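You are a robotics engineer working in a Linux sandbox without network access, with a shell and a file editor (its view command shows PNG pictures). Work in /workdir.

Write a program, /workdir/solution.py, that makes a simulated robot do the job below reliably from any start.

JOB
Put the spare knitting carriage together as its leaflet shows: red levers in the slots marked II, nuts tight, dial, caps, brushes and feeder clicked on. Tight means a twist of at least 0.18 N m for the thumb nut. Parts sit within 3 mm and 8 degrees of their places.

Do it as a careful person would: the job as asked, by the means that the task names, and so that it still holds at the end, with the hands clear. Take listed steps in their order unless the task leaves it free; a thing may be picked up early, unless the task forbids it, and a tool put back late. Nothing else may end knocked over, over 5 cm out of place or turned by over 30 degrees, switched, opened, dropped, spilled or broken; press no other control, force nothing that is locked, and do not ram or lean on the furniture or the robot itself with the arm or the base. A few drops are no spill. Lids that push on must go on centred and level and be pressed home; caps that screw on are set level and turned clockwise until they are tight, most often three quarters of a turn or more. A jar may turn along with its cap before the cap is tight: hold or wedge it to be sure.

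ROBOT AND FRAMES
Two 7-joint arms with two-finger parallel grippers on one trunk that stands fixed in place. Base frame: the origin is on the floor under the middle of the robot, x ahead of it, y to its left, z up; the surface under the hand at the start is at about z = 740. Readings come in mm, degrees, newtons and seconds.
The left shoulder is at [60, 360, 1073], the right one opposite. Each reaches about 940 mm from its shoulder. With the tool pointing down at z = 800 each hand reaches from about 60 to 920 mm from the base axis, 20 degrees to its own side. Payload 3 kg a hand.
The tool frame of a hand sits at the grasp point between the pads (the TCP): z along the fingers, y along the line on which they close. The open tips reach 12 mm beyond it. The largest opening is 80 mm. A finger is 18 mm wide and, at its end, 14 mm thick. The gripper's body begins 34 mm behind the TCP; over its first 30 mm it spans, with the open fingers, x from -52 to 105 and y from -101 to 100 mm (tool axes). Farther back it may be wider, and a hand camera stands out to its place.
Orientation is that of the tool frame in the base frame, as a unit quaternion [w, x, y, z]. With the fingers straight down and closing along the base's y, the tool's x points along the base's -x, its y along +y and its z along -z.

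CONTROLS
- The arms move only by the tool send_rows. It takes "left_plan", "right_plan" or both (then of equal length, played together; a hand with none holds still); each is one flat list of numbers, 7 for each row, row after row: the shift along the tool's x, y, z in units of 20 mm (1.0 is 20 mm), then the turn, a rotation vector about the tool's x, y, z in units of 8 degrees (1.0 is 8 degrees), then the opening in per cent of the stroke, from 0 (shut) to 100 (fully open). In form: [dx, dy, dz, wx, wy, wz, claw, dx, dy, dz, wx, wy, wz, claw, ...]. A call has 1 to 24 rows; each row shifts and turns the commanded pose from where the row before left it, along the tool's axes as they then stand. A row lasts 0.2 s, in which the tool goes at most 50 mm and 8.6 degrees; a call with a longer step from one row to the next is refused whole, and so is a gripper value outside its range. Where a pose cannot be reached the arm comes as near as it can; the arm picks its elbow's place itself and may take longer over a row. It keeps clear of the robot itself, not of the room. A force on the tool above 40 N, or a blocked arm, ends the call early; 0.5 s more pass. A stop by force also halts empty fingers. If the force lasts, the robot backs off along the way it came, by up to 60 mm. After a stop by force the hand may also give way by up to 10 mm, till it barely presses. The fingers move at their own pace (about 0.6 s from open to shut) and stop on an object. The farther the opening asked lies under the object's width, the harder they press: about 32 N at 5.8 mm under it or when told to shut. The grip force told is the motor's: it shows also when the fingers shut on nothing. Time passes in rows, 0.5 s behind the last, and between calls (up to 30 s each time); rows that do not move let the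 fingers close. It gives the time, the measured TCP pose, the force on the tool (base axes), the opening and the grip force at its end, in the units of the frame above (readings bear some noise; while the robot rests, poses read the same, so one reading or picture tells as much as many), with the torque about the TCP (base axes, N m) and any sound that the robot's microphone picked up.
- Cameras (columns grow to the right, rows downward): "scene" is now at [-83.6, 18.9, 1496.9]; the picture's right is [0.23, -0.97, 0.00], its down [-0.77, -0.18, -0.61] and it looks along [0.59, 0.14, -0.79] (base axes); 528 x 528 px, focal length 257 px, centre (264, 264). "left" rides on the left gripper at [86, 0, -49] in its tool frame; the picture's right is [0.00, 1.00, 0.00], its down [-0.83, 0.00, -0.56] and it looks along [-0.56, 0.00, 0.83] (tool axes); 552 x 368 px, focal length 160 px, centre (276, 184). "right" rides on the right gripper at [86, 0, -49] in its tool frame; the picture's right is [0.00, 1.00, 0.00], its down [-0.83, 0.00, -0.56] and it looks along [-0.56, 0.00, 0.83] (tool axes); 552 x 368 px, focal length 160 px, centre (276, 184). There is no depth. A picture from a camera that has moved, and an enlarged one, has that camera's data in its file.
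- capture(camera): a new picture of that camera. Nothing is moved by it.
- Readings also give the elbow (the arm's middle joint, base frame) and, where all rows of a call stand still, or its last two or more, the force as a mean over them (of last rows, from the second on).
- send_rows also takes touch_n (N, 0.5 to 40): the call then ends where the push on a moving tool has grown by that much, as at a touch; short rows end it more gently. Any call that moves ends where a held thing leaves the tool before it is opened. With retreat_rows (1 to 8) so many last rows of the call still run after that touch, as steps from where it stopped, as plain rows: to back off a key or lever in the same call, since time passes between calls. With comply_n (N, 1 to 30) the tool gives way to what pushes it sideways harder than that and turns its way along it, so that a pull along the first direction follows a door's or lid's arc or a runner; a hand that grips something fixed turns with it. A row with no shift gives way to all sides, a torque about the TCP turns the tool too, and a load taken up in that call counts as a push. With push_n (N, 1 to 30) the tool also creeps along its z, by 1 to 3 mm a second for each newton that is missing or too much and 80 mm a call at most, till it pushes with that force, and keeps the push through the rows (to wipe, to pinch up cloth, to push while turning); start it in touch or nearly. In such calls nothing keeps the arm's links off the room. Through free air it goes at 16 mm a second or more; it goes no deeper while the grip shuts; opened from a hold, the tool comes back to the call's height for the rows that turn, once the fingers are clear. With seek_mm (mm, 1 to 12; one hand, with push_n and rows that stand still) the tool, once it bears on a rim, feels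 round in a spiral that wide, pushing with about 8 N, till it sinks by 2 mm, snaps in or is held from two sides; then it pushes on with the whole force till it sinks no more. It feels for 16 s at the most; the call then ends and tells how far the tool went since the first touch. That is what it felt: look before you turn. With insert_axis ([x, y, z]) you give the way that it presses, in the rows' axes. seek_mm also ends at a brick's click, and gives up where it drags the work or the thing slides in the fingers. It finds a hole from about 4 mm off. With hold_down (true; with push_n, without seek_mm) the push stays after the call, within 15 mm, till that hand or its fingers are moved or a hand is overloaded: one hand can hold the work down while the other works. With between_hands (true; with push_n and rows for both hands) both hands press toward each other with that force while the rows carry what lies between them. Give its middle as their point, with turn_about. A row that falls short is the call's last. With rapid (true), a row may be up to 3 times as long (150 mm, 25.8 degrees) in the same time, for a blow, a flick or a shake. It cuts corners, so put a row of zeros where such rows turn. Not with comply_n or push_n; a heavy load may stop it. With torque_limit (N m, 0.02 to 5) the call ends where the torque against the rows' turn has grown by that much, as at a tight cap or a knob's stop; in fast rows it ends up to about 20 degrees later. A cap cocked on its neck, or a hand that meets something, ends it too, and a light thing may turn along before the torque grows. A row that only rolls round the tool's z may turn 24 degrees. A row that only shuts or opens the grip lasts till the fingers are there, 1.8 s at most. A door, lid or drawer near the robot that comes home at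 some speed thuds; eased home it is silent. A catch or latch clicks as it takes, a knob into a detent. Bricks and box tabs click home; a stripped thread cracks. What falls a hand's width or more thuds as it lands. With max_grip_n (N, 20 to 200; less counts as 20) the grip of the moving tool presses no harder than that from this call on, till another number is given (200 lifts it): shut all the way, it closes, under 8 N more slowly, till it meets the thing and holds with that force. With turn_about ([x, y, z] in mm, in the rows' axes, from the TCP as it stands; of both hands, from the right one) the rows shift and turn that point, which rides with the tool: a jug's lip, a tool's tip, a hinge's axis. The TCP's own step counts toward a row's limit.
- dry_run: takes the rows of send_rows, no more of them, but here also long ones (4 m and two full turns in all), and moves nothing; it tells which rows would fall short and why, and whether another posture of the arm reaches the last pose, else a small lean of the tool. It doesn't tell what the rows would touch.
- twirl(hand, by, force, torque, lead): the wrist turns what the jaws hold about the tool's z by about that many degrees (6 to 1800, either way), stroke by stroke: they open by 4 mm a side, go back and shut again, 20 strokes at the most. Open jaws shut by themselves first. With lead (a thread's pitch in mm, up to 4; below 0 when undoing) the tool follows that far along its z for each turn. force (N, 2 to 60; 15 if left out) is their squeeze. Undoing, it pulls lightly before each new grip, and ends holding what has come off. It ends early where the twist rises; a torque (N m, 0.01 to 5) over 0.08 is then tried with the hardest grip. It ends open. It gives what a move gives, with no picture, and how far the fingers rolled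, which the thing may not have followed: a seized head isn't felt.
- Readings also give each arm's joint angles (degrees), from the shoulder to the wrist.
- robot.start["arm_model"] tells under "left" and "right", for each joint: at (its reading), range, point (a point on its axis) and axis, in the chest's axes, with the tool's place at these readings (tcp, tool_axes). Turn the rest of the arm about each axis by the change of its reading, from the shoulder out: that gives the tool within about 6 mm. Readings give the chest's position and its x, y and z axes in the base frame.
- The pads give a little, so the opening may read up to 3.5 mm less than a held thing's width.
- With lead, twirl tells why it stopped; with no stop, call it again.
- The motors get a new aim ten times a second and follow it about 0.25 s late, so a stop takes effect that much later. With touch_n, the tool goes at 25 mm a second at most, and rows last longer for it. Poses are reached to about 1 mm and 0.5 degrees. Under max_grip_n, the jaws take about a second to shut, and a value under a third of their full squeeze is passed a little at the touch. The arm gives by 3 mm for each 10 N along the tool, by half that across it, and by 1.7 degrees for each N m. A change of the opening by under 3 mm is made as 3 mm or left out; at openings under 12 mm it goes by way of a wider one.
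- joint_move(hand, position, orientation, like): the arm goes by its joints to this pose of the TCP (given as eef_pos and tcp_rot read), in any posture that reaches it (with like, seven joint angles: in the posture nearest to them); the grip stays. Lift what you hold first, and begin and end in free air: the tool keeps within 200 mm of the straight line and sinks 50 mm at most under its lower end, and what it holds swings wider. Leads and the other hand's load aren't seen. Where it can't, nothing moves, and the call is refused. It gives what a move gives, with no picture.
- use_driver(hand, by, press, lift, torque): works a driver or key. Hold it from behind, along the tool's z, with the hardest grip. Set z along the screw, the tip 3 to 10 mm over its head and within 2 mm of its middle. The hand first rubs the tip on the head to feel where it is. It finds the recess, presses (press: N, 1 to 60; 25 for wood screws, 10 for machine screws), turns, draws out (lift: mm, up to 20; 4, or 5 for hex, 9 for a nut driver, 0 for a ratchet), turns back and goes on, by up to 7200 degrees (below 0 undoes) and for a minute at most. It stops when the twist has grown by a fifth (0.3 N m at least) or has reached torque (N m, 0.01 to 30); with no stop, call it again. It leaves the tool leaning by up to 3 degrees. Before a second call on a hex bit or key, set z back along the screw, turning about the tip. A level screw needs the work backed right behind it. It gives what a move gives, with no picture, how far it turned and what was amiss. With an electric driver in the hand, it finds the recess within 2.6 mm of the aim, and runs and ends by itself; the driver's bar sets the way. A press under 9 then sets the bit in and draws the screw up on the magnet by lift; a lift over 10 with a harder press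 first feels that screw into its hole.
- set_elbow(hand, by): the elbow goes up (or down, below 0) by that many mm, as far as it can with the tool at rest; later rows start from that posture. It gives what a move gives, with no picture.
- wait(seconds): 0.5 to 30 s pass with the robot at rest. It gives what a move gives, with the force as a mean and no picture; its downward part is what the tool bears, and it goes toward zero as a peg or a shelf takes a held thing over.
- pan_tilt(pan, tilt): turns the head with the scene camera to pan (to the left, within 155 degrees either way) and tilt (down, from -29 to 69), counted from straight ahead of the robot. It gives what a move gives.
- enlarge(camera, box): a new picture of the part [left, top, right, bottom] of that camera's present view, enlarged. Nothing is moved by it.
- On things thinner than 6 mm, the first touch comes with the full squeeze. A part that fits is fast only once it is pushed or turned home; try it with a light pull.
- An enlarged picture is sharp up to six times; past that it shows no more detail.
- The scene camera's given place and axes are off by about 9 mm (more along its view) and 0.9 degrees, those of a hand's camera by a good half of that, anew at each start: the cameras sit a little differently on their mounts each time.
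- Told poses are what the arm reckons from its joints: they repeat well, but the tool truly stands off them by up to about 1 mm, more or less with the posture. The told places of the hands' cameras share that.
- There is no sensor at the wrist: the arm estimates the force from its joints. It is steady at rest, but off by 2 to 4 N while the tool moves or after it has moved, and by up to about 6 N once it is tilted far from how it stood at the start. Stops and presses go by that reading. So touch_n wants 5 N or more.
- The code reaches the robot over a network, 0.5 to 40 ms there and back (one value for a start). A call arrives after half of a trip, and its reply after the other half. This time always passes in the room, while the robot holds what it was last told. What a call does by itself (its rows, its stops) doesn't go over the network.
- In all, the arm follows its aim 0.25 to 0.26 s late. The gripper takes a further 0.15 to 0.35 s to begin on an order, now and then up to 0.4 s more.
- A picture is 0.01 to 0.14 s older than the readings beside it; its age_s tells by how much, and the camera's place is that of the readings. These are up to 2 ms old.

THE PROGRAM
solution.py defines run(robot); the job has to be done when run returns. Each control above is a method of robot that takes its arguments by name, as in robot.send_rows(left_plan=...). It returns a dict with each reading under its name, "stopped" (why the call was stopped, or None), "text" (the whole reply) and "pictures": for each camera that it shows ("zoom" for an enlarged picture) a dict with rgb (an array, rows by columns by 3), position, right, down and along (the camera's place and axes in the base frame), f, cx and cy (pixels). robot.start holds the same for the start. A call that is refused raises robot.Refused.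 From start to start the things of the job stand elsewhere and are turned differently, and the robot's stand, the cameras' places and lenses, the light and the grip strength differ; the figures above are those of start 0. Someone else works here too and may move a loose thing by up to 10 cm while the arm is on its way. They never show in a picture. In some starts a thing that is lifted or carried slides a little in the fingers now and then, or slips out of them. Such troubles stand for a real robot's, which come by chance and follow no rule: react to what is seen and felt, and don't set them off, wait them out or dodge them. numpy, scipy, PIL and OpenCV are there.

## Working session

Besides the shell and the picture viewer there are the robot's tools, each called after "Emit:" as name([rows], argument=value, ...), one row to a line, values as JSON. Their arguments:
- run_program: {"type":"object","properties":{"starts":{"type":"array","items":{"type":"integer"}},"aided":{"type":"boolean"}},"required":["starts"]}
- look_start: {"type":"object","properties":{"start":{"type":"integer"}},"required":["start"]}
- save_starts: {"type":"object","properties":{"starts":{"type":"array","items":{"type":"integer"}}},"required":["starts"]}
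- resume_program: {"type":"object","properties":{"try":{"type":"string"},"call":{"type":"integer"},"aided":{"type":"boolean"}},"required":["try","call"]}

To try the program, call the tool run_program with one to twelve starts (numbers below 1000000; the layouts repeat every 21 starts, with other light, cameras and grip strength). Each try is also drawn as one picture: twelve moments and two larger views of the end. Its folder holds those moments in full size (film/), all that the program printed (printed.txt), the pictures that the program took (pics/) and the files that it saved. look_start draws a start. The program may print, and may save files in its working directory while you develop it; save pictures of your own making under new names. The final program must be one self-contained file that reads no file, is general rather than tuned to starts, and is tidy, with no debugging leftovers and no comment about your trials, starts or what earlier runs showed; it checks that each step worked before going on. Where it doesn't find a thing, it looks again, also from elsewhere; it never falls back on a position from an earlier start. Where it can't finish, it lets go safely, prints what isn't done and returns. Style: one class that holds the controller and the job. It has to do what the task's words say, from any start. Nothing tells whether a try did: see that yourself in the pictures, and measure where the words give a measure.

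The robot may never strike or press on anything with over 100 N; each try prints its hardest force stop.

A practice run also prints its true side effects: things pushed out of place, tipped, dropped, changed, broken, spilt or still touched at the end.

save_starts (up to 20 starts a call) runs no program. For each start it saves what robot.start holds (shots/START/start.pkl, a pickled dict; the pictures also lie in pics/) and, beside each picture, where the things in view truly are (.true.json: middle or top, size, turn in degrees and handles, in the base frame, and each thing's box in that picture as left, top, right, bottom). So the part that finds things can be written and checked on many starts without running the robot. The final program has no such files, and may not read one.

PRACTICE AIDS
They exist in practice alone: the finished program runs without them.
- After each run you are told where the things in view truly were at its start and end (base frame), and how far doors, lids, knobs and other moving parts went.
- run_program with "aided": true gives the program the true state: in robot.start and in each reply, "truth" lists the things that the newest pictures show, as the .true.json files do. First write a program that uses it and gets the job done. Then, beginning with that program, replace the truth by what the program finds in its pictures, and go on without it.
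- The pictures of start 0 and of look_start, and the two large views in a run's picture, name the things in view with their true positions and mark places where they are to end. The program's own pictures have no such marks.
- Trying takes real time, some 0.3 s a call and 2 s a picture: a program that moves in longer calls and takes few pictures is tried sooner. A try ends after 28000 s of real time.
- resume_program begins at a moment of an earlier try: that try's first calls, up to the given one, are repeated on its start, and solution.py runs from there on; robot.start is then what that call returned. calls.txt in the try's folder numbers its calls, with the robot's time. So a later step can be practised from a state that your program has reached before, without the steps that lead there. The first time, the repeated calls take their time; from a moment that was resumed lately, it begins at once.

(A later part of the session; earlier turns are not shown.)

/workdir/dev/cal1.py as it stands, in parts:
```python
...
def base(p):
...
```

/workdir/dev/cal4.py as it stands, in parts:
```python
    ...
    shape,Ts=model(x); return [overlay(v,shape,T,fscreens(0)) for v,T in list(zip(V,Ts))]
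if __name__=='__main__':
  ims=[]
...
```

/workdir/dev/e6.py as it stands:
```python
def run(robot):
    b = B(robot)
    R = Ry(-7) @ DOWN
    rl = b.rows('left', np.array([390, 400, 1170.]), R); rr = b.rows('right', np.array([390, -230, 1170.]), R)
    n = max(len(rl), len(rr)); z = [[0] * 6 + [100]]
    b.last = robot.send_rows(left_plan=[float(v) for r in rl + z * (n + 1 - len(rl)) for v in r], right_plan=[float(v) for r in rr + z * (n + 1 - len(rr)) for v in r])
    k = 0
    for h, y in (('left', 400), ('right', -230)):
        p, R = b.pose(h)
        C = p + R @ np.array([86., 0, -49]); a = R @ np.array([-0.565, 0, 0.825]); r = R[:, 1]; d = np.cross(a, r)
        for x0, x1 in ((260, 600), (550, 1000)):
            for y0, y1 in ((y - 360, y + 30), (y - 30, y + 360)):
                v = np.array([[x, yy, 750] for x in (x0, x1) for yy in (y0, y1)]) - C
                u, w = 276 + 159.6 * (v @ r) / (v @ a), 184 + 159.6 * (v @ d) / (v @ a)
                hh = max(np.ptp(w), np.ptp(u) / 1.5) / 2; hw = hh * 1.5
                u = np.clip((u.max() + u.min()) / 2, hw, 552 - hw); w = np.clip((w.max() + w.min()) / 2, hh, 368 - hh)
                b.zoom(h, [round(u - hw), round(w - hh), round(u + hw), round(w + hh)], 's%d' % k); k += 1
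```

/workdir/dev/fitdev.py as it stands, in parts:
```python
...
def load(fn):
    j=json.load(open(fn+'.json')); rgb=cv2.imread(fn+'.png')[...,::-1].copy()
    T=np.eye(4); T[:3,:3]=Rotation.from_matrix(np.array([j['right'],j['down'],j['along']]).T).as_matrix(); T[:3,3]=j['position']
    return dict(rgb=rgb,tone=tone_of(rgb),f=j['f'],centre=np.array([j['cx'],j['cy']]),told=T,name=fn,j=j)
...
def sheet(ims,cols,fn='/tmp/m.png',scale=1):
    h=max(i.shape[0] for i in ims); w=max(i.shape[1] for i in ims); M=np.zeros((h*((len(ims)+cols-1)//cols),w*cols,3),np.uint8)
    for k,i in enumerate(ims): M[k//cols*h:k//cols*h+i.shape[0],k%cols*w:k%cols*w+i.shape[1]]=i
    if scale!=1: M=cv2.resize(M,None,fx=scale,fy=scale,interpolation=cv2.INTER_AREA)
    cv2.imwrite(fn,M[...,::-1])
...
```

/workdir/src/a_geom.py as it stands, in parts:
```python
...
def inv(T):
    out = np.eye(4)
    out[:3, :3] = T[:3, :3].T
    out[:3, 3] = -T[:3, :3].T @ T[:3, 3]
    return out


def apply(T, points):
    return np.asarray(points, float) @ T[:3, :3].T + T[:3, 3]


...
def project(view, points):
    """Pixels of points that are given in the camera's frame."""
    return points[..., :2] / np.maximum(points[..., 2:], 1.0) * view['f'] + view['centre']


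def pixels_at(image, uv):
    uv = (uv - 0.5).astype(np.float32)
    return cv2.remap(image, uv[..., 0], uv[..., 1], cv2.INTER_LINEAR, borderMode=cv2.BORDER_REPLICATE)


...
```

View /tmp/m.png

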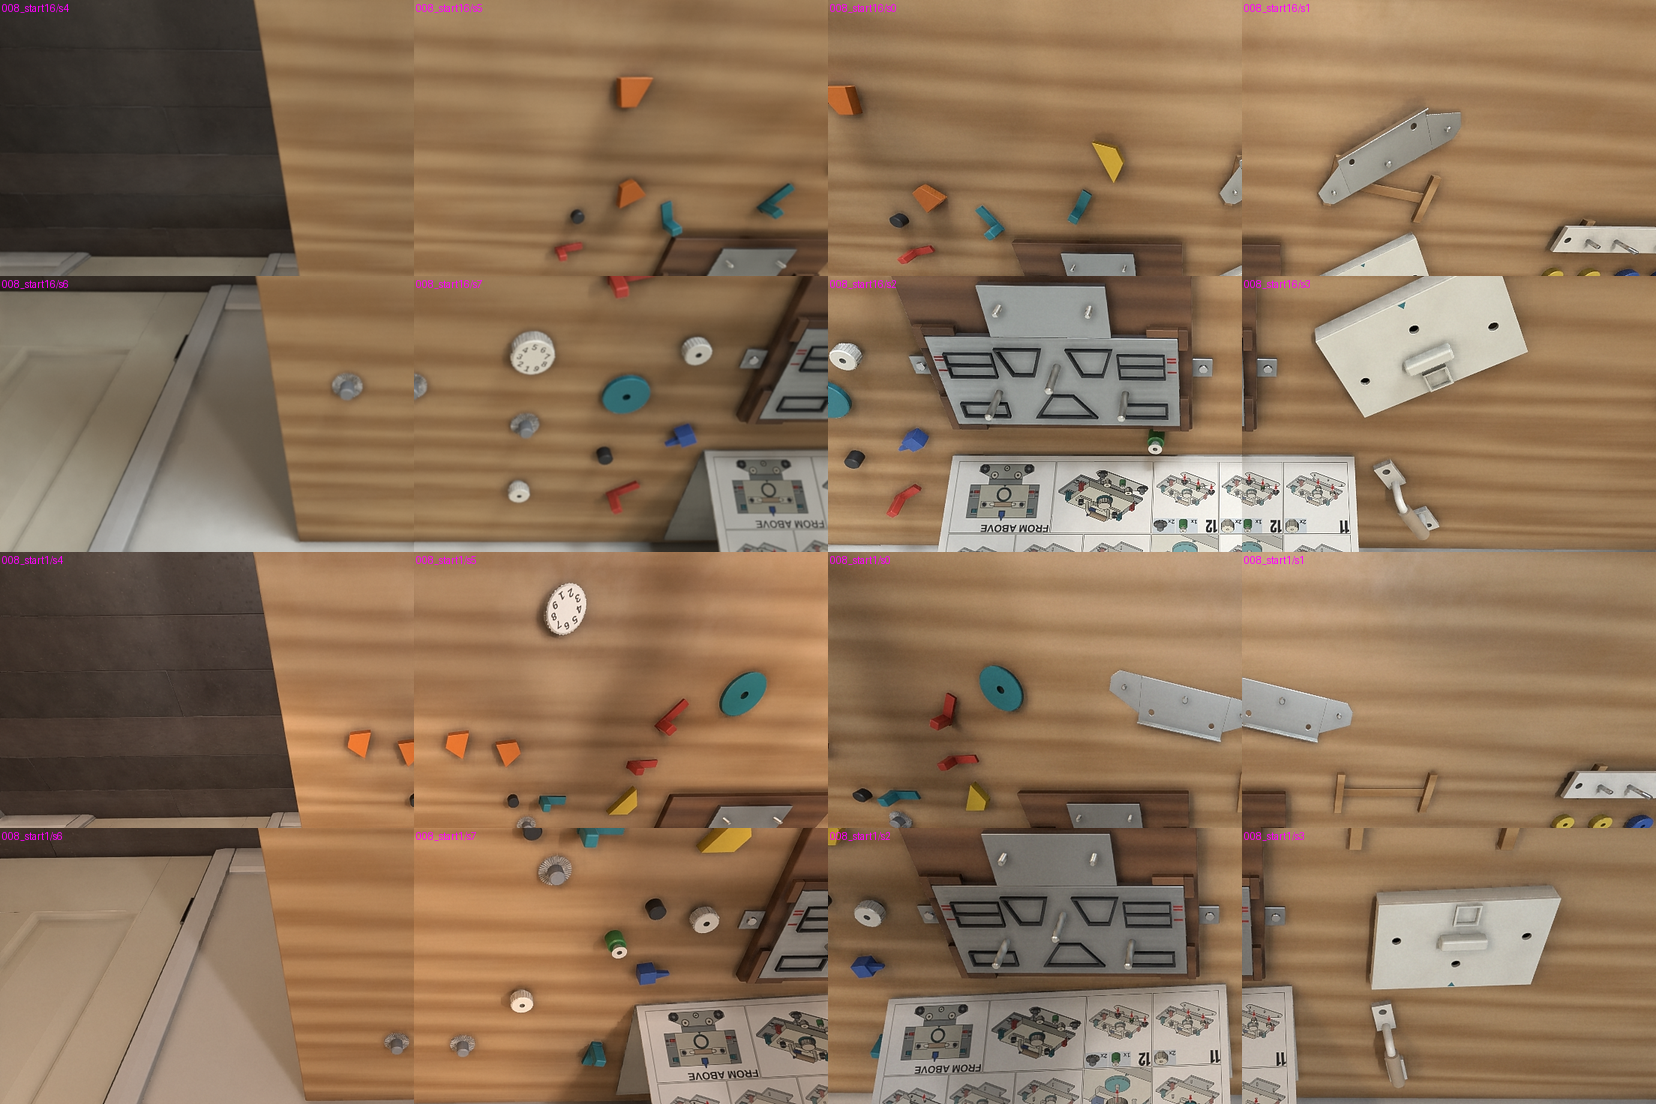

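Emit:
run_program(starts=[2,3,4,5,6,7,8,9,10], aided=true)

```text
start 2: the program ran to its end; ended at 4 s after 9 calls; force stops 0; side effects: none; picture: runs/009_start2/film.png
truly, at the start (base frame, mm): raising cam middle [475.0, -53.0, 747.0], turned -24.0 degrees; stitch cam middle [387.0, -161.0, 747.0], turned -35.0 degrees; stitch cam middle [562.0, -157.0, 747.0], turned 97.0 degrees; loose hold lever middle [813.0, -10.0, 756.0], turned 86.0 degrees; loose slip lever middle [564.0, -239.0, 756.0], turned -133.0 degrees; loose hold lever middle [886.0, -181.0, 756.0], turned 9.0 degrees; loose slip lever middle [847.0, -404.0, 756.0], turned 142.0 degrees; carriage cover middle [679.0, 444.0, 759.0], turned -86.0 degrees; dial ring middle [637.0, -220.0, 744.0], turned 85.0 degrees; loose carriage handle middle [930.0, 427.0, 766.0], turned 136.0 degrees; counter tripper middle [620.0, -301.0, 749.0], turned 27.0 degrees; sinker plate middle [425.0, 323.0, 753.0], turned 27.0 degrees; numbered dial middle [719.0, -421.0, 748.0], turned -25.0 degrees; handle cap middle [816.0, 175.0, 748.0], turned 96.0 degrees; handle cap middle [399.0, -261.0, 748.0], turned -139.0 degrees; thumb nut middle [511.0, 137.0, 750.0], turned -38.0 degrees
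truly, at the end (base frame, mm): raising cam middle [475.0, -53.0, 747.0], turned -24.0 degrees; stitch cam middle [387.0, -161.0, 747.0], turned -35.0 degrees; stitch cam middle [562.0, -157.0, 747.0], turned 97.0 degrees; loose hold lever middle [813.0, -10.0, 756.0], turned 86.0 degrees; loose slip lever middle [564.0, -239.0, 756.0], turned -133.0 degrees; loose hold lever middle [886.0, -181.0, 756.0], turned 9.0 degrees; loose slip lever middle [847.0, -404.0, 756.0], turned 142.0 degrees; carriage cover middle [679.0, 444.0, 759.0], turned -86.0 degrees; dial ring middle [637.0, -220.0, 744.0], turned 85.0 degrees; loose carriage handle middle [930.0, 427.0, 766.0], turned 136.0 degrees; counter tripper middle [620.0, -301.0, 749.0], turned 27.0 degrees; sinker plate middle [425.0, 323.0, 753.0], turned 27.0 degrees; numbered dial middle [719.0, -421.0, 748.0], turned -25.0 degrees; handle cap middle [816.0, 175.0, 748.0], turned 96.0 degrees; handle cap middle [399.0, -261.0, 748.0], turned -139.0 degrees; thumb nut middle [511.0, 137.0, 750.0], turned -38.0 degrees

start 3: the program ran to its end; ended at 4 s after 9 calls; force stops 0; side effects: none; picture: runs/009_start3/film.png
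truly, at the start (base frame, mm): raising cam middle [493.0, -220.0, 747.0], turned -73.0 degrees; stitch cam middle [750.0, -140.0, 747.0], turned 158.0 degrees; stitch cam middle [394.0, -111.0, 747.0], turned 170.0 degrees; loose hold lever middle [609.0, -100.0, 756.0], turned -120.0 degrees; loose slip lever middle [405.0, 61.0, 756.0], turned 99.0 degrees; loose hold lever middle [821.0, -165.0, 756.0], turned -58.0 degrees; loose slip lever middle [403.0, -239.0, 756.0], turned -91.0 degrees; carriage cover middle [675.0, 540.0, 759.0], turned 85.0 degrees; dial ring middle [536.0, -73.0, 744.0], turned 113.0 degrees; loose carriage handle middle [854.0, 479.0, 766.0], turned -8.0 degrees; counter tripper middle [718.0, -227.0, 749.0], turned 99.0 degrees; sinker plate middle [404.0, 445.0, 757.0], turned -58.0 degrees; numbered dial middle [906.0, -192.0, 748.0], turned 80.0 degrees; handle cap middle [708.0, -285.0, 748.0], turned -71.0 degrees; handle cap middle [550.0, -283.0, 748.0], turned 107.0 degrees; thumb nut middle [485.0, 23.0, 750.0], turned -23.0 degrees
truly, at the end (base frame, mm): raising cam middle [493.0, -220.0, 747.0], turned -73.0 degrees; stitch cam middle [750.0, -140.0, 747.0], turned 158.0 degrees; stitch cam middle [394.0, -111.0, 747.0], turned 170.0 degrees; loose hold lever middle [609.0, -100.0, 756.0], turned -120.0 degrees; loose slip lever middle [405.0, 61.0, 756.0], turned 99.0 degrees; loose hold lever middle [821.0, -165.0, 756.0], turned -58.0 degrees; loose slip lever middle [403.0, -239.0, 756.0], turned -91.0 degrees; carriage cover middle [675.0, 540.0, 759.0], turned 85.0 degrees; dial ring middle [536.0, -73.0, 744.0], turned 113.0 degrees; loose carriage handle middle [854.0, 479.0, 766.0], turned -8.0 degrees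; counter tripper middle [718.0, -227.0, 749.0], turned 99.0 degrees; sinker plate middle [404.0, 445.0, 757.0], turned -58.0 degrees; numbered dial middle [906.0, -192.0, 748.0], turned 80.0 degrees; handle cap middle [708.0, -285.0, 748.0], turned -71.0 degrees; handle cap middle [550.0, -283.0, 748.0], turned 107.0 degrees; thumb nut middle [485.0, 23.0, 750.0], turned -23.0 degrees

start 4: the program ran to its end; ended at 4 s after 9 calls; force stops 0; side effects: none; picture: runs/009_start4/film.png
truly, at the start (base frame, mm): raising cam middle [419.0, 127.0, 747.0], turned -114.0 degrees; stitch cam middle [748.0, -204.0, 747.0], turned 124.0 degrees; stitch cam middle [497.0, -133.0, 747.0], turned 25.0 degrees; loose hold lever middle [758.0, 119.0, 756.0], turned 117.0 degrees; loose slip lever middle [687.0, -182.0, 756.0], turned -99.0 degrees; loose hold lever middle [856.0, -244.0, 756.0], turned 35.0 degrees; loose slip lever middle [811.0, -313.0, 756.0], turned -110.0 degrees; carriage cover middle [687.0, 481.0, 759.0], turned -107.0 degrees; dial ring middle [483.0, -20.0, 744.0], turned -144.0 degrees; loose carriage handle middle [877.0, 497.0, 766.0], turned -107.0 degrees; counter tripper middle [608.0, -63.0, 749.0], turned -165.0 degrees; sinker plate middle [368.0, 350.0, 749.0], turned 90.0 degrees; numbered dial middle [887.0, -117.0, 748.0], turned -11.0 degrees; handle cap middle [583.0, -12.0, 748.0], turned 37.0 degrees; handle cap middle [486.0, 62.0, 748.0], turned -45.0 degrees; thumb nut middle [755.0, 195.0, 750.0], turned 139.0 degrees
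truly, at the end (base frame, mm): raising cam middle [419.0, 127.0, 747.0], turned -114.0 degrees; stitch cam middle [748.0, -204.0, 747.0], turned 124.0 degrees; stitch cam middle [497.0, -133.0, 747.0], turned 25.0 degrees; loose hold lever middle [758.0, 119.0, 756.0], turned 117.0 degrees; loose slip lever middle [687.0, -182.0, 756.0], turned -99.0 degrees; loose hold lever middle [856.0, -244.0, 756.0], turned 35.0 degrees; loose slip lever middle [811.0, -313.0, 756.0], turned -110.0 degrees; carriage cover middle [687.0, 481.0, 759.0], turned -107.0 degrees; dial ring middle [483.0, -20.0, 744.0], turned -144.0 degrees; loose carriage handle middle [877.0, 497.0, 766.0], turned -107.0 degrees; counter tripper middle [608.0, -63.0, 749.0], turned -165.0 degrees; sinker plate middle [368.0, 350.0, 749.0], turned 90.0 degrees; numbered dial middle [887.0, -117.0, 748.0], turned -11.0 degrees; handle cap middle [583.0, -12.0, 748.0], turned 37.0 degrees; handle cap middle [486.0, 62.0, 748.0], turned -45.0 degrees; thumb nut middle [755.0, 195.0, 750.0], turned 139.0 degrees

start 5: the program ran to its end; ended at 4 s after 9 calls; force stops 0; side effects: none; picture: runs/009_start5/film.png
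truly, at the start (base frame, mm): raising cam middle [575.0, -184.0, 747.0], turned 102.0 degrees; stitch cam middle [665.0, -207.0, 747.0], turned 13.0 degrees; stitch cam middle [725.0, -29.0, 747.0], turned -179.0 degrees; loose hold lever middle [483.0, -27.0, 756.0], turned -143.0 degrees; loose slip lever middle [627.0, -309.0, 756.0], turned 76.0 degrees; loose hold lever middle [842.0, -152.0, 756.0], turned -162.0 degrees; loose slip lever middle [626.0, -124.0, 756.0], turned 104.0 degrees; carriage cover middle [564.0, 545.0, 759.0], turned -105.0 degrees; dial ring middle [332.0, 45.0, 744.0], turned -71.0 degrees; loose carriage handle middle [748.0, 481.0, 766.0], turned -104.0 degrees; counter tripper middle [475.0, 123.0, 749.0], turned -122.0 degrees; sinker plate middle [345.0, 272.0, 747.0], turned 40.0 degrees; numbered dial middle [490.0, -99.0, 748.0], turned -157.0 degrees; handle cap middle [694.0, -90.0, 748.0], turned -174.0 degrees; handle cap middle [581.0, -275.0, 748.0], turned -136.0 degrees; thumb nut middle [754.0, 73.0, 750.0], turned 61.0 degrees
truly, at the end (base frame, mm): raising cam middle [575.0, -184.0, 747.0], turned 102.0 degrees; stitch cam middle [665.0, -207.0, 747.0], turned 13.0 degrees; stitch cam middle [725.0, -29.0, 747.0], turned -179.0 degrees; loose hold lever middle [483.0, -27.0, 756.0], turned -143.0 degrees; loose slip lever middle [627.0, -309.0, 756.0], turned 76.0 degrees; loose hold lever middle [842.0, -152.0, 756.0], turned -162.0 degrees; loose slip lever middle [626.0, -124.0, 756.0], turned 104.0 degrees; carriage cover middle [564.0, 545.0, 759.0], turned -105.0 degrees; dial ring middle [332.0, 45.0, 744.0], turned -71.0 degrees; loose carriage handle middle [748.0, 481.0, 766.0], turned -104.0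 degrees; counter tripper middle [475.0, 123.0, 749.0], turned -122.0 degrees; sinker plate middle [345.0, 272.0, 747.0], turned 40.0 degrees; numbered dial middle [490.0, -99.0, 748.0], turned -157.0 degrees; handle cap middle [694.0, -90.0, 748.0], turned -174.0 degrees; handle cap middle [581.0, -275.0, 748.0], turned -136.0 degrees; thumb nut middle [754.0, 73.0, 750.0], turned 61.0 degrees

start 6: the program ran to its end; ended at 4 s after 9 calls; force stops 0; side effects: none; picture: runs/009_start6/film.png
truly, at the start (base frame, mm): raising cam middle [423.0, 174.0, 747.0], turned -57.0 degrees; stitch cam middle [487.0, 36.0, 747.0], turned -65.0 degrees; stitch cam middle [472.0, -42.0, 747.0], turned 141.0 degrees; loose hold lever middle [619.0, -133.0, 756.0], turned -160.0 degrees; loose slip lever middle [545.0, -36.0, 756.0], turned 69.0 degrees; loose hold lever middle [442.0, 107.0, 756.0], turned -164.0 degrees; loose slip lever middle [563.0, 80.0, 756.0], turned -165.0 degrees; carriage cover middle [682.0, 557.0, 759.0], turned -72.0 degrees; dial ring middle [650.0, 27.0, 744.0], turned -75.0 degrees; loose carriage handle middle [841.0, 644.0, 766.0], turned -65.0 degrees; counter tripper middle [690.0, -179.0, 749.0], turned 76.0 degrees; sinker plate middle [423.0, 369.0, 747.0], turned 75.0 degrees; numbered dial middle [322.0, 31.0, 748.0], turned 59.0 degrees; handle cap middle [744.0, 0.0, 748.0], turned 106.0 degrees; handle cap middle [567.0, -158.0, 748.0], turned -20.0 degrees; thumb nut middle [624.0, -182.0, 750.0], turned -161.0 degrees
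truly, at the end (base frame, mm): raising cam middle [423.0, 174.0, 747.0], turned -57.0 degrees; stitch cam middle [487.0, 36.0, 747.0], turned -65.0 degrees; stitch cam middle [472.0, -42.0, 747.0], turned 141.0 degrees; loose hold lever middle [619.0, -133.0, 756.0], turned -160.0 degrees; loose slip lever middle [545.0, -36.0, 756.0], turned 69.0 degrees; loose hold lever middle [442.0, 107.0, 756.0], turned -164.0 degrees; loose slip lever middle [563.0, 80.0, 756.0], turned -165.0 degrees; carriage cover middle [682.0, 557.0, 759.0], turned -72.0 degrees; dial ring middle [650.0, 27.0, 744.0], turned -75.0 degrees; loose carriage handle middle [841.0, 644.0, 766.0], turned -65.0 degrees; counter tripper middle [690.0, -179.0, 749.0], turned 76.0 degrees; sinker plate middle [423.0, 369.0, 747.0], turned 75.0 degrees; numbered dial middle [322.0, 31.0, 748.0], turned 59.0 degrees; handle cap middle [744.0, 0.0, 748.0], turned 106.0 degrees; handle cap middle [567.0, -158.0, 748.0], turned -20.0 degrees; thumb nut middle [624.0, -182.0, 750.0], turned -161.0 degrees

start 7: the program ran to its end; ended at 4 s after 9 calls; force stops 0; side effects: none; picture: runs/009_start7/film.png
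truly, at the start (base frame, mm): raising cam middle [482.0, 220.0, 747.0], turned 146.0 degrees; stitch cam middle [402.0, -131.0, 747.0], turned -81.0 degrees; stitch cam middle [881.0, -91.0, 747.0], turned -125.0 degrees; loose hold lever middle [378.0, 56.0, 756.0], turned 25.0 degrees; loose slip lever middle [891.0, -191.0, 756.0], turned -131.0 degrees; loose hold lever middle [499.0, 5.0, 756.0], turned 25.0 degrees; loose slip lever middle [733.0, -65.0, 756.0], turned 74.0 degrees; carriage cover middle [615.0, 491.0, 759.0], turned -95.0 degrees; dial ring middle [603.0, -243.0, 744.0], turned -27.0 degrees; loose carriage handle middle [863.0, 521.0, 766.0], turned 82.0 degrees; counter tripper middle [741.0, -271.0, 749.0], turned 177.0 degrees; sinker plate middle [394.0, 459.0, 758.0], turned 76.0 degrees; numbered dial middle [699.0, -350.0, 748.0], turned -39.0 degrees; handle cap middle [384.0, -226.0, 748.0], turned 129.0 degrees; handle cap middle [448.0, 113.0, 748.0], turned 124.0 degrees; thumb nut middle [400.0, -41.0, 750.0], turned -18.0 degrees
truly, at the end (base frame, mm): raising cam middle [482.0, 220.0, 747.0], turned 146.0 degrees; stitch cam middle [402.0, -131.0, 747.0], turned -81.0 degrees; stitch cam middle [881.0, -91.0, 747.0], turned -125.0 degrees; loose hold lever middle [378.0, 56.0, 756.0], turned 25.0 degrees; loose slip lever middle [891.0, -191.0, 756.0], turned -131.0 degrees; loose hold lever middle [499.0, 5.0, 756.0], turned 25.0 degrees; loose slip lever middle [733.0, -65.0, 756.0], turned 74.0 degrees; carriage cover middle [615.0, 491.0, 759.0], turned -95.0 degrees; dial ring middle [603.0, -243.0, 744.0], turned -27.0 degrees; loose carriage handle middle [863.0, 521.0, 766.0], turned 82.0 degrees; counter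 tripper middle [741.0, -271.0, 749.0], turned 177.0 degrees; sinker plate middle [394.0, 459.0, 758.0], turned 76.0 degrees; numbered dial middle [699.0, -350.0, 748.0], turned -39.0 degrees; handle cap middle [384.0, -226.0, 748.0], turned 129.0 degrees; handle cap middle [448.0, 113.0, 748.0], turned 124.0 degrees; thumb nut middle [400.0, -41.0, 750.0], turned -18.0 degrees

start 8: the program ran to its end; ended at 4 s after 9 calls; force stops 0; side effects: none; picture: runs/009_start8/film.png
truly, at the start (base frame, mm): raising cam middle [563.0, -108.0, 747.0], turned 53.0 degrees; stitch cam middle [580.0, -42.0, 747.0], turned 12.0 degrees; stitch cam middle [460.0, -85.0, 747.0], turned -164.0 degrees; loose hold lever middle [486.0, -351.0, 756.0], turned -82.0 degrees; loose slip lever middle [766.0, 168.0, 756.0], turned 87.0 degrees; loose hold lever middle [770.0, -196.0, 756.0], turned -111.0 degrees; loose slip lever middle [743.0, -355.0, 756.0], turned 120.0 degrees; carriage cover middle [621.0, 432.0, 759.0], turned -70.0 degrees; dial ring middle [490.0, -174.0, 744.0], turned 1.0 degrees; loose carriage handle middle [863.0, 492.0, 766.0], turned 90.0 degrees; counter tripper middle [691.0, -34.0, 749.0], turned 2.0 degrees; sinker plate middle [386.0, 339.0, 755.0], turned 29.0 degrees; numbered dial middle [665.0, -333.0, 748.0], turned 128.0 degrees; handle cap middle [712.0, -198.0, 748.0], turned -84.0 degrees; handle cap middle [645.0, -98.0, 748.0], turned -109.0 degrees; thumb nut middle [772.0, -284.0, 750.0], turned 32.0 degrees
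truly, at the end (base frame, mm): raising cam middle [563.0, -108.0, 747.0], turned 53.0 degrees; stitch cam middle [580.0, -42.0, 747.0], turned 12.0 degrees; stitch cam middle [460.0, -85.0, 747.0], turned -164.0 degrees; loose hold lever middle [486.0, -351.0, 756.0], turned -82.0 degrees; loose slip lever middle [766.0, 168.0, 756.0], turned 87.0 degrees; loose hold lever middle [770.0, -196.0, 756.0], turned -111.0 degrees; loose slip lever middle [743.0, -355.0, 756.0], turned 120.0 degrees; carriage cover middle [621.0, 432.0, 759.0], turned -70.0 degrees; dial ring middle [490.0, -174.0, 744.0], turned 1.0 degrees; loose carriage handle middle [863.0, 492.0, 766.0], turned 90.0 degrees; counter tripper middle [691.0, -34.0, 749.0], turned 2.0 degrees; sinker plate middle [386.0, 339.0, 755.0], turned 29.0 degrees; numbered dial middle [665.0, -333.0, 748.0], turned 128.0 degrees; handle cap middle [712.0, -198.0, 748.0], turned -84.0 degrees; handle cap middle [645.0, -98.0, 748.0], turned -109.0 degrees; thumb nut middle [772.0, -284.0, 750.0], turned 32.0 degrees

start 9: the program ran to its end; ended at 4 s after 9 calls; force stops 0; side effects: none; picture: runs/009_start9/film.png
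truly, at the start (base frame, mm): raising cam middle [625.0, 6.0, 747.0], turned 17.0 degrees; stitch cam middle [762.0, -64.0, 747.0], turned -3.0 degrees; stitch cam middle [467.0, -1.0, 747.0], turned 36.0 degrees; loose hold lever middle [469.0, 247.0, 756.0], turned 30.0 degrees; loose slip lever middle [860.0, -58.0, 756.0], turned -85.0 degrees; loose hold lever middle [334.0, 40.0, 756.0], turned -57.0 degrees; loose slip lever middle [620.0, -66.0, 756.0], turned 137.0 degrees; carriage cover middle [665.0, 611.0, 759.0], turned 78.0 degrees; dial ring middle [519.0, -178.0, 744.0], turned -178.0 degrees; loose carriage handle middle [889.0, 590.0, 766.0], turned -116.0 degrees; counter tripper middle [438.0, -122.0, 749.0], turned 151.0 degrees; sinker plate middle [347.0, 428.0, 747.0], turned 166.0 degrees; numbered dial middle [334.0, -49.0, 748.0], turned -60.0 degrees; handle cap middle [483.0, 117.0, 748.0], turned 122.0 degrees; handle cap middle [501.0, 54.0, 748.0], turned -10.0 degrees; thumb nut middle [753.0, 327.0, 750.0], turned 80.0 degrees
truly, at the end (base frame, mm): raising cam middle [625.0, 6.0, 747.0], turned 17.0 degrees; stitch cam middle [762.0, -64.0, 747.0], turned -3.0 degrees; stitch cam middle [467.0, -1.0, 747.0], turned 36.0 degrees; loose hold lever middle [469.0, 247.0, 756.0], turned 30.0 degrees; loose slip lever middle [860.0, -58.0, 756.0], turned -85.0 degrees; loose hold lever middle [334.0, 40.0, 756.0], turned -57.0 degrees; loose slip lever middle [620.0, -66.0, 756.0], turned 137.0 degrees; carriage cover middle [665.0, 611.0, 759.0], turned 78.0 degrees; dial ring middle [519.0, -178.0, 744.0], turned -178.0 degrees; loose carriage handle middle [889.0, 590.0, 766.0], turned -116.0 degrees; counter tripper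 middle [438.0, -122.0, 749.0], turned 151.0 degrees; sinker plate middle [347.0, 428.0, 747.0], turned 166.0 degrees; numbered dial middle [334.0, -49.0, 748.0], turned -60.0 degrees; handle cap middle [483.0, 117.0, 748.0], turned 122.0 degrees; handle cap middle [501.0, 54.0, 748.0], turned -10.0 degrees; thumb nut middle [753.0, 327.0, 750.0], turned 80.0 degrees

start 10: the program ran to its end; ended at 5 s after 9 calls; force stops 0; side effects: none; picture: runs/009_start10/film.png
truly, at the start (base frame, mm): raising cam middle [480.0, 25.0, 747.0], turned -151.0 degrees; stitch cam middle [442.0, -122.0, 747.0], turned 37.0 degrees; stitch cam middle [411.0, -386.0, 747.0], turned 168.0 degrees; loose hold lever middle [922.0, -377.0, 756.0], turned -175.0 degrees; loose slip lever middle [912.0, -181.0, 756.0], turned -90.0 degrees; loose hold lever middle [692.0, -474.0, 756.0], turned -99.0 degrees; loose slip lever middle [598.0, -356.0, 756.0], turned -7.0 degrees; carriage cover middle [676.0, 347.0, 759.0], turned 74.0 degrees; dial ring middle [361.0, -233.0, 744.0], turned 55.0 degrees; loose carriage handle middle [817.0, 468.0, 766.0], turned -81.0 degrees; counter tripper middle [333.0, -133.0, 749.0], turned 95.0 degrees; sinker plate middle [474.0, 217.0, 747.0], turned 101.0 degrees; numbered dial middle [641.0, -301.0, 748.0], turned 159.0 degrees; handle cap middle [746.0, -384.0, 748.0], turned 95.0 degrees; handle cap middle [498.0, -50.0, 748.0], turned -158.0 degrees; thumb nut middle [576.0, -121.0, 750.0], turned -163.0 degrees
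truly, at the end (base frame, mm): raising cam middle [480.0, 25.0, 747.0], turned -151.0 degrees; stitch cam middle [442.0, -122.0, 747.0], turned 37.0 degrees; stitch cam middle [411.0, -386.0, 747.0], turned 168.0 degrees; loose hold lever middle [922.0, -377.0, 756.0], turned -175.0 degrees; loose slip lever middle [912.0, -181.0, 756.0], turned -90.0 degrees; loose hold lever middle [692.0, -474.0, 756.0], turned -99.0 degrees; loose slip lever middle [598.0, -356.0, 756.0], turned -7.0 degrees; carriage cover middle [676.0, 347.0, 759.0], turned 74.0 degrees; dial ring middle [361.0, -233.0, 744.0], turned 55.0 degrees; loose carriage handle middle [817.0, 468.0, 766.0], turned -81.0 degrees; counter tripper middle [333.0, -133.0, 749.0], turned 95.0 degrees; sinker plate middle [474.0, 217.0, 747.0], turned 101.0 degrees; numbered dial middle [641.0, -301.0, 748.0], turned 159.0 degrees; handle cap middle [746.0, -384.0, 748.0], turned 95.0 degrees; handle cap middle [498.0, -50.0, 748.0], turned -158.0 degrees; thumb nut middle [576.0, -121.0, 750.0], turned -163.0 degrees
```

Emit:
run_program(starts=[11,12,13,14,15,17,18,19], aided=true)

```text
start 11: the program ran to its end; ended at 4 s after 9 calls; force stops 0; side effects: none; picture: runs/010_start11/film.png
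truly, at the start (base frame, mm): raising cam middle [648.0, -23.0, 747.0], turned 123.0 degrees; stitch cam middle [604.0, -302.0, 747.0], turned -161.0 degrees; stitch cam middle [453.0, -110.0, 747.0], turned 176.0 degrees; loose hold lever middle [593.0, -247.0, 756.0], turned -18.0 degrees; loose slip lever middle [508.0, 25.0, 756.0], turned -93.0 degrees; loose hold lever middle [729.0, -64.0, 756.0], turned -158.0 degrees; loose slip lever middle [688.0, -173.0, 756.0], turned -49.0 degrees; carriage cover middle [665.0, 463.0, 759.0], turned -86.0 degrees; dial ring middle [458.0, 135.0, 744.0], turned -130.0 degrees; loose carriage handle middle [819.0, 439.0, 766.0], turned 83.0 degrees; counter tripper middle [804.0, -266.0, 749.0], turned 13.0 degrees; sinker plate middle [459.0, 383.0, 747.0], turned -59.0 degrees; numbered dial middle [729.0, -241.0, 748.0], turned 49.0 degrees; handle cap middle [645.0, -85.0, 748.0], turned -77.0 degrees; handle cap middle [545.0, 83.0, 748.0], turned -130.0 degrees; thumb nut middle [386.0, -36.0, 750.0], turned 135.0 degrees
truly, at the end (base frame, mm): raising cam middle [648.0, -23.0, 747.0], turned 123.0 degrees; stitch cam middle [604.0, -302.0, 747.0], turned -161.0 degrees; stitch cam middle [453.0, -110.0, 747.0], turned 176.0 degrees; loose hold lever middle [593.0, -247.0, 756.0], turned -18.0 degrees; loose slip lever middle [508.0, 25.0, 756.0], turned -93.0 degrees; loose hold lever middle [729.0, -64.0, 756.0], turned -158.0 degrees; loose slip lever middle [688.0, -173.0, 756.0], turned -49.0 degrees; carriage cover middle [665.0, 463.0, 759.0], turned -86.0 degrees; dial ring middle [458.0, 135.0, 744.0], turned -130.0 degrees; loose carriage handle middle [819.0, 439.0, 766.0], turned 83.0 degrees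; counter tripper middle [804.0, -266.0, 749.0], turned 13.0 degrees; sinker plate middle [459.0, 383.0, 747.0], turned -59.0 degrees; numbered dial middle [729.0, -241.0, 748.0], turned 49.0 degrees; handle cap middle [645.0, -85.0, 748.0], turned -77.0 degrees; handle cap middle [545.0, 83.0, 748.0], turned -130.0 degrees; thumb nut middle [386.0, -36.0, 750.0], turned 135.0 degrees

start 12: the program ran to its end; ended at 4 s after 9 calls; force stops 0; side effects: none; picture: runs/010_start12/film.png
truly, at the start (base frame, mm): raising cam middle [354.0, 160.0, 747.0], turned 64.0 degrees; stitch cam middle [487.0, -46.0, 747.0], turned -45.0 degrees; stitch cam middle [627.0, -142.0, 747.0], turned -56.0 degrees; loose hold lever middle [486.0, 53.0, 756.0], turned 87.0 degrees; loose slip lever middle [553.0, -104.0, 756.0], turned -46.0 degrees; loose hold lever middle [515.0, -281.0, 756.0], turned -157.0 degrees; loose slip lever middle [298.0, -19.0, 756.0], turned 33.0 degrees; carriage cover middle [627.0, 448.0, 759.0], turned -82.0 degrees; dial ring middle [905.0, -152.0, 744.0], turned -131.0 degrees; loose carriage handle middle [856.0, 479.0, 766.0], turned 4.0 degrees; counter tripper middle [511.0, -224.0, 749.0], turned -115.0 degrees; sinker plate middle [405.0, 384.0, 758.0], turned -25.0 degrees; numbered dial middle [754.0, -275.0, 748.0], turned -172.0 degrees; handle cap middle [800.0, -151.0, 748.0], turned -54.0 degrees; handle cap middle [448.0, -114.0, 748.0], turned -83.0 degrees; thumb nut middle [736.0, -50.0, 750.0], turned 134.0 degrees
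truly, at the end (base frame, mm): raising cam middle [354.0, 160.0, 747.0], turned 64.0 degrees; stitch cam middle [487.0, -46.0, 747.0], turned -45.0 degrees; stitch cam middle [627.0, -142.0, 747.0], turned -56.0 degrees; loose hold lever middle [486.0, 53.0, 756.0], turned 87.0 degrees; loose slip lever middle [553.0, -104.0, 756.0], turned -46.0 degrees; loose hold lever middle [515.0, -281.0, 756.0], turned -157.0 degrees; loose slip lever middle [298.0, -19.0, 756.0], turned 33.0 degrees; carriage cover middle [627.0, 448.0, 759.0], turned -82.0 degrees; dial ring middle [905.0, -152.0, 744.0], turned -131.0 degrees; loose carriage handle middle [856.0, 479.0, 766.0], turned 4.0 degrees; counter tripper middle [511.0, -224.0, 749.0], turned -115.0 degrees; sinker plate middle [405.0, 384.0, 758.0], turned -25.0 degrees; numbered dial middle [754.0, -275.0, 748.0], turned -172.0 degrees; handle cap middle [800.0, -151.0, 748.0], turned -54.0 degrees; handle cap middle [448.0, -114.0, 748.0], turned -83.0 degrees; thumb nut middle [736.0, -50.0, 750.0], turned 134.0 degrees

start 13: the program ran to its end; ended at 3 s after 9 calls; force stops 0; side effects: none; picture: runs/010_start13/film.png
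truly, at the start (base frame, mm): raising cam middle [767.0, 6.0, 747.0], turned -105.0 degrees; stitch cam middle [749.0, -68.0, 747.0], turned -167.0 degrees; stitch cam middle [531.0, 57.0, 747.0], turned -62.0 degrees; loose hold lever middle [687.0, 42.0, 756.0], turned -144.0 degrees; loose slip lever middle [646.0, -139.0, 756.0], turned -156.0 degrees; loose hold lever middle [825.0, -13.0, 756.0], turned -40.0 degrees; loose slip lever middle [362.0, 108.0, 756.0], turned 51.0 degrees; carriage cover middle [717.0, 632.0, 759.0], turned 105.0 degrees; dial ring middle [830.0, -195.0, 744.0], turned -101.0 degrees; loose carriage handle middle [873.0, 592.0, 766.0], turned 91.0 degrees; counter tripper middle [417.0, -70.0, 749.0], turned -173.0 degrees; sinker plate middle [427.0, 359.0, 747.0], turned -100.0 degrees; numbered dial middle [859.0, -118.0, 748.0], turned 102.0 degrees; handle cap middle [657.0, 120.0, 748.0], turned 60.0 degrees; handle cap middle [683.0, -197.0, 748.0], turned -112.0 degrees; thumb nut middle [717.0, -119.0, 750.0], turned -167.0 degrees
truly, at the end (base frame, mm): raising cam middle [767.0, 6.0, 747.0], turned -105.0 degrees; stitch cam middle [749.0, -68.0, 747.0], turned -167.0 degrees; stitch cam middle [531.0, 57.0, 747.0], turned -62.0 degrees; loose hold lever middle [687.0, 42.0, 756.0], turned -144.0 degrees; loose slip lever middle [646.0, -139.0, 756.0], turned -156.0 degrees; loose hold lever middle [825.0, -13.0, 756.0], turned -40.0 degrees; loose slip lever middle [362.0, 108.0, 756.0], turned 51.0 degrees; carriage cover middle [717.0, 632.0, 759.0], turned 105.0 degrees; dial ring middle [830.0, -195.0, 744.0], turned -101.0 degrees; loose carriage handle middle [873.0, 592.0, 766.0], turned 91.0 degrees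; counter tripper middle [417.0, -70.0, 749.0], turned -173.0 degrees; sinker plate middle [427.0, 359.0, 747.0], turned -100.0 degrees; numbered dial middle [859.0, -118.0, 748.0], turned 102.0 degrees; handle cap middle [657.0, 120.0, 748.0], turned 60.0 degrees; handle cap middle [683.0, -197.0, 748.0], turned -112.0 degrees; thumb nut middle [717.0, -119.0, 750.0], turned -167.0 degrees

start 14: the program ran to its end; ended at 3 s after 9 calls; force stops 0; side effects: none; picture: runs/010_start14/film.png
truly, at the start (base frame, mm): raising cam middle [402.0, 194.0, 747.0], turned 151.0 degrees; stitch cam middle [566.0, -88.0, 747.0], turned -88.0 degrees; stitch cam middle [652.0, -128.0, 747.0], turned -90.0 degrees; loose hold lever middle [560.0, -283.0, 756.0], turned -138.0 degrees; loose slip lever middle [462.0, 205.0, 756.0], turned 86.0 degrees; loose hold lever middle [450.0, -190.0, 756.0], turned 30.0 degrees; loose slip lever middle [468.0, 6.0, 756.0], turned 19.0 degrees; carriage cover middle [659.0, 457.0, 759.0], turned -88.0 degrees; dial ring middle [448.0, -92.0, 744.0], turned -55.0 degrees; loose carriage handle middle [893.0, 518.0, 766.0], turned -160.0 degrees; counter tripper middle [650.0, -211.0, 749.0], turned -9.0 degrees; sinker plate middle [462.0, 386.0, 756.0], turned 175.0 degrees; numbered dial middle [379.0, -196.0, 748.0], turned 130.0 degrees; handle cap middle [757.0, -174.0, 748.0], turned -21.0 degrees; handle cap middle [753.0, -99.0, 748.0], turned 42.0 degrees; thumb nut middle [483.0, 83.0, 750.0], turned -62.0 degrees
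truly, at the end (base frame, mm): raising cam middle [402.0, 194.0, 747.0], turned 151.0 degrees; stitch cam middle [566.0, -88.0, 747.0], turned -88.0 degrees; stitch cam middle [652.0, -128.0, 747.0], turned -90.0 degrees; loose hold lever middle [560.0, -283.0, 756.0], turned -138.0 degrees; loose slip lever middle [462.0, 205.0, 756.0], turned 86.0 degrees; loose hold lever middle [450.0, -190.0, 756.0], turned 30.0 degrees; loose slip lever middle [468.0, 6.0, 756.0], turned 19.0 degrees; carriage cover middle [659.0, 457.0, 759.0], turned -88.0 degrees; dial ring middle [448.0, -92.0, 744.0], turned -55.0 degrees; loose carriage handle middle [893.0, 518.0, 766.0], turned -160.0 degrees; counter tripper middle [650.0, -211.0, 749.0], turned -9.0 degrees; sinker plate middle [462.0, 386.0, 756.0], turned 175.0 degrees; numbered dial middle [379.0, -196.0, 748.0], turned 130.0 degrees; handle cap middle [757.0, -174.0, 748.0], turned -21.0 degrees; handle cap middle [753.0, -99.0, 748.0], turned 42.0 degrees; thumb nut middle [483.0, 83.0, 750.0], turned -62.0 degrees

start 15: the program ran to its end; ended at 4 s after 9 calls; force stops 0; side effects: none; picture: runs/010_start15/film.png
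truly, at the start (base frame, mm): raising cam middle [459.0, -44.0, 747.0], turned 43.0 degrees; stitch cam middle [480.0, 122.0, 747.0], turned -77.0 degrees; stitch cam middle [398.0, -173.0, 747.0], turned 34.0 degrees; loose hold lever middle [653.0, -265.0, 756.0], turned -86.0 degrees; loose slip lever middle [734.0, -168.0, 756.0], turned 157.0 degrees; loose hold lever middle [854.0, -315.0, 756.0], turned -70.0 degrees; loose slip lever middle [445.0, 44.0, 756.0], turned 19.0 degrees; carriage cover middle [688.0, 453.0, 759.0], turned -90.0 degrees; dial ring middle [543.0, -171.0, 744.0], turned -101.0 degrees; loose carriage handle middle [808.0, 526.0, 766.0], turned -76.0 degrees; counter tripper middle [763.0, -240.0, 749.0], turned 1.0 degrees; sinker plate middle [471.0, 336.0, 747.0], turned -72.0 degrees; numbered dial middle [919.0, -194.0, 748.0], turned 5.0 degrees; handle cap middle [804.0, -111.0, 748.0], turned 7.0 degrees; handle cap middle [653.0, -25.0, 748.0], turned 119.0 degrees; thumb nut middle [586.0, -27.0, 750.0], turned 78.0 degrees
truly, at the end (base frame, mm): raising cam middle [459.0, -44.0, 747.0], turned 43.0 degrees; stitch cam middle [480.0, 122.0, 747.0], turned -77.0 degrees; stitch cam middle [398.0, -173.0, 747.0], turned 34.0 degrees; loose hold lever middle [653.0, -265.0, 756.0], turned -86.0 degrees; loose slip lever middle [734.0, -168.0, 756.0], turned 157.0 degrees; loose hold lever middle [854.0, -315.0, 756.0], turned -70.0 degrees; loose slip lever middle [445.0, 44.0, 756.0], turned 19.0 degrees; carriage cover middle [688.0, 453.0, 759.0], turned -90.0 degrees; dial ring middle [543.0, -171.0, 744.0], turned -101.0 degrees; loose carriage handle middle [808.0, 526.0, 766.0], turned -76.0 degrees; counter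 tripper middle [763.0, -240.0, 749.0], turned 1.0 degrees; sinker plate middle [471.0, 336.0, 747.0], turned -72.0 degrees; numbered dial middle [919.0, -194.0, 748.0], turned 5.0 degrees; handle cap middle [804.0, -111.0, 748.0], turned 7.0 degrees; handle cap middle [653.0, -25.0, 748.0], turned 119.0 degrees; thumb nut middle [586.0, -27.0, 750.0], turned 78.0 degrees

start 17: the program ran to its end; ended at 4 s after 9 calls; force stops 0; side effects: none; picture: runs/010_start17/film.png
truly, at the start (base frame, mm): raising cam middle [471.0, 320.0, 747.0], turned -127.0 degrees; stitch cam middle [351.0, 44.0, 747.0], turned 67.0 degrees; stitch cam middle [435.0, 73.0, 747.0], turned -1.0 degrees; loose hold lever middle [530.0, 50.0, 756.0], turned 90.0 degrees; loose slip lever middle [782.0, -165.0, 756.0], turned -3.0 degrees; loose hold lever middle [470.0, 170.0, 756.0], turned 17.0 degrees; loose slip lever middle [586.0, -239.0, 756.0], turned -120.0 degrees; carriage cover middle [623.0, 537.0, 759.0], turned 95.0 degrees; dial ring middle [628.0, 23.0, 744.0], turned 96.0 degrees; loose carriage handle middle [863.0, 625.0, 766.0], turned -155.0 degrees; counter tripper middle [531.0, -27.0, 749.0], turned -140.0 degrees; sinker plate middle [386.0, 429.0, 749.0], turned -169.0 degrees; numbered dial middle [733.0, 68.0, 748.0], turned 0.0 degrees; handle cap middle [880.0, -139.0, 748.0], turned 58.0 degrees; handle cap middle [856.0, -64.0, 748.0], turned -105.0 degrees; thumb nut middle [455.0, 246.0, 750.0], turned 83.0 degrees
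truly, at the end (base frame, mm): raising cam middle [471.0, 320.0, 747.0], turned -127.0 degrees; stitch cam middle [351.0, 44.0, 747.0], turned 67.0 degrees; stitch cam middle [435.0, 73.0, 747.0], turned -1.0 degrees; loose hold lever middle [530.0, 50.0, 756.0], turned 90.0 degrees; loose slip lever middle [782.0, -165.0, 756.0], turned -3.0 degrees; loose hold lever middle [470.0, 170.0, 756.0], turned 17.0 degrees; loose slip lever middle [586.0, -239.0, 756.0], turned -120.0 degrees; carriage cover middle [623.0, 537.0, 759.0], turned 95.0 degrees; dial ring middle [628.0, 23.0, 744.0], turned 96.0 degrees; loose carriage handle middle [863.0, 625.0, 766.0], turned -155.0 degrees; counter tripper middle [531.0, -27.0, 749.0], turned -140.0 degrees; sinker plate middle [386.0, 429.0, 749.0], turned -169.0 degrees; numbered dial middle [733.0, 68.0, 748.0], turned 0.0 degrees; handle cap middle [880.0, -139.0, 748.0], turned 58.0 degrees; handle cap middle [856.0, -64.0, 748.0], turned -105.0 degrees; thumb nut middle [455.0, 246.0, 750.0], turned 83.0 degrees

start 18: the program ran to its end; ended at 4 s after 9 calls; force stops 0; side effects: none; picture: runs/010_start18/film.png
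truly, at the start (base frame, mm): raising cam middle [589.0, -99.0, 747.0], turned 135.0 degrees; stitch cam middle [870.0, -116.0, 747.0], turned -63.0 degrees; stitch cam middle [844.0, -190.0, 747.0], turned 97.0 degrees; loose hold lever middle [455.0, 180.0, 756.0], turned 91.0 degrees; loose slip lever middle [502.0, 220.0, 756.0], turned -117.0 degrees; loose hold lever middle [365.0, -210.0, 756.0], turned -66.0 degrees; loose slip lever middle [520.0, -252.0, 756.0], turned 9.0 degrees; carriage cover middle [679.0, 468.0, 759.0], turned -89.0 degrees; dial ring middle [487.0, -155.0, 744.0], turned -131.0 degrees; loose carriage handle middle [889.0, 500.0, 766.0], turned -159.0 degrees; counter tripper middle [490.0, -338.0, 749.0], turned -71.0 degrees; sinker plate middle [413.0, 360.0, 747.0], turned -122.0 degrees; numbered dial middle [595.0, -269.0, 748.0], turned 110.0 degrees; handle cap middle [441.0, 50.0, 748.0], turned 175.0 degrees; handle cap middle [322.0, 53.0, 748.0], turned 66.0 degrees; thumb nut middle [758.0, 109.0, 750.0], turned -107.0 degrees
truly, at the end (base frame, mm): raising cam middle [589.0, -99.0, 747.0], turned 135.0 degrees; stitch cam middle [870.0, -116.0, 747.0], turned -63.0 degrees; stitch cam middle [844.0, -190.0, 747.0], turned 97.0 degrees; loose hold lever middle [455.0, 180.0, 756.0], turned 91.0 degrees; loose slip lever middle [502.0, 220.0, 756.0], turned -117.0 degrees; loose hold lever middle [365.0, -210.0, 756.0], turned -66.0 degrees; loose slip lever middle [520.0, -252.0, 756.0], turned 9.0 degrees; carriage cover middle [679.0, 468.0, 759.0], turned -89.0 degrees; dial ring middle [487.0, -155.0, 744.0], turned -131.0 degrees; loose carriage handle middle [889.0, 500.0, 766.0], turned -159.0 degrees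; counter tripper middle [490.0, -338.0, 749.0], turned -71.0 degrees; sinker plate middle [413.0, 360.0, 747.0], turned -122.0 degrees; numbered dial middle [595.0, -269.0, 748.0], turned 110.0 degrees; handle cap middle [441.0, 50.0, 748.0], turned 175.0 degrees; handle cap middle [322.0, 53.0, 748.0], turned 66.0 degrees; thumb nut middle [758.0, 109.0, 750.0], turned -107.0 degrees

start 19: the program ran to its end; ended at 4 s after 9 calls; force stops 0; side effects: none; picture: runs/010_start19/film.png
truly, at the start (base frame, mm): raising cam middle [761.0, -137.0, 747.0], turned -169.0 degrees; stitch cam middle [708.0, -296.0, 747.0], turned -9.0 degrees; stitch cam middle [446.0, -68.0, 747.0], turned 85.0 degrees; loose hold lever middle [830.0, -100.0, 756.0], turned -124.0 degrees; loose slip lever middle [653.0, -106.0, 756.0], turned 163.0 degrees; loose hold lever middle [791.0, -203.0, 756.0], turned -26.0 degrees; loose slip lever middle [601.0, -155.0, 756.0], turned 161.0 degrees; carriage cover middle [735.0, 493.0, 759.0], turned -83.0 degrees; dial ring middle [694.0, -205.0, 744.0], turned 28.0 degrees; loose carriage handle middle [926.0, 454.0, 766.0], turned 169.0 degrees; counter tripper middle [626.0, -256.0, 749.0], turned 152.0 degrees; sinker plate middle [460.0, 244.0, 747.0], turned 14.0 degrees; numbered dial middle [527.0, -188.0, 748.0], turned -90.0 degrees; handle cap middle [718.0, -77.0, 748.0], turned -8.0 degrees; handle cap middle [512.0, 66.0, 748.0], turned -35.0 degrees; thumb nut middle [901.0, -190.0, 750.0], turned -52.0 degrees
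truly, at the end (base frame, mm): raising cam middle [761.0, -137.0, 747.0], turned -169.0 degrees; stitch cam middle [708.0, -296.0, 747.0], turned -9.0 degrees; stitch cam middle [446.0, -68.0, 747.0], turned 85.0 degrees; loose hold lever middle [830.0, -100.0, 756.0], turned -124.0 degrees; loose slip lever middle [653.0, -106.0, 756.0], turned 163.0 degrees; loose hold lever middle [791.0, -203.0, 756.0], turned -26.0 degrees; loose slip lever middle [601.0, -155.0, 756.0], turned 161.0 degrees; carriage cover middle [735.0, 493.0, 759.0], turned -83.0 degrees; dial ring middle [694.0, -205.0, 744.0], turned 28.0 degrees; loose carriage handle middle [926.0, 454.0, 766.0], turned 169.0 degrees; counter tripper middle [626.0, -256.0, 749.0], turned 152.0 degrees; sinker plate middle [460.0, 244.0, 747.0], turned 14.0 degrees; numbered dial middle [527.0, -188.0, 748.0], turned -90.0 degrees; handle cap middle [718.0, -77.0, 748.0], turned -8.0 degrees; handle cap middle [512.0, 66.0, 748.0], turned -35.0 degrees; thumb nut middle [901.0, -190.0, 750.0], turned -52.0 degrees
```

```bash
cd /workdir; mkdir -p sv; for d in runs/008_* runs/009_* runs/010_*; do ln -sfn ../$d sv/${d##*start}; done
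cat > dev/mosaic.py <<'EOF'
from fitdev import *
def mosaic(s,sc=.4):
    X,Y=np.meshgrid(np.arange(1060,200,-1/sc),np.arange(780,-620,-1/sc),indexing='ij'); P=np.stack([X,Y,np.full_like(X,745)],-1)
    out=np.zeros(X.shape+(3,),np.uint8)
    for k in (4,6,1,3,0,5,2,7):
        v=load(f'/workdir/sv/{s}/s{k}'); uv=project(v,apply(inv(v['told']),P)); ok=(uv>1).all(-1)&(uv<[551,367]).all(-1)
        out[ok]=pixels_at(cv2.GaussianBlur(v['rgb'],(0,0),.8),uv)[ok]
    cv2.putText(out,str(s),(5,20),0,.7,(255,0,255),2); return out
if __name__=='__main__': sheet([mosaic(s) for s in map(int,sys.argv[1:])],3)
EOF
python3 dev/mosaic.py 2 3 4 5 6 7 8 9 10 11 12 13 14 15 19
```

```text
(no output)
```

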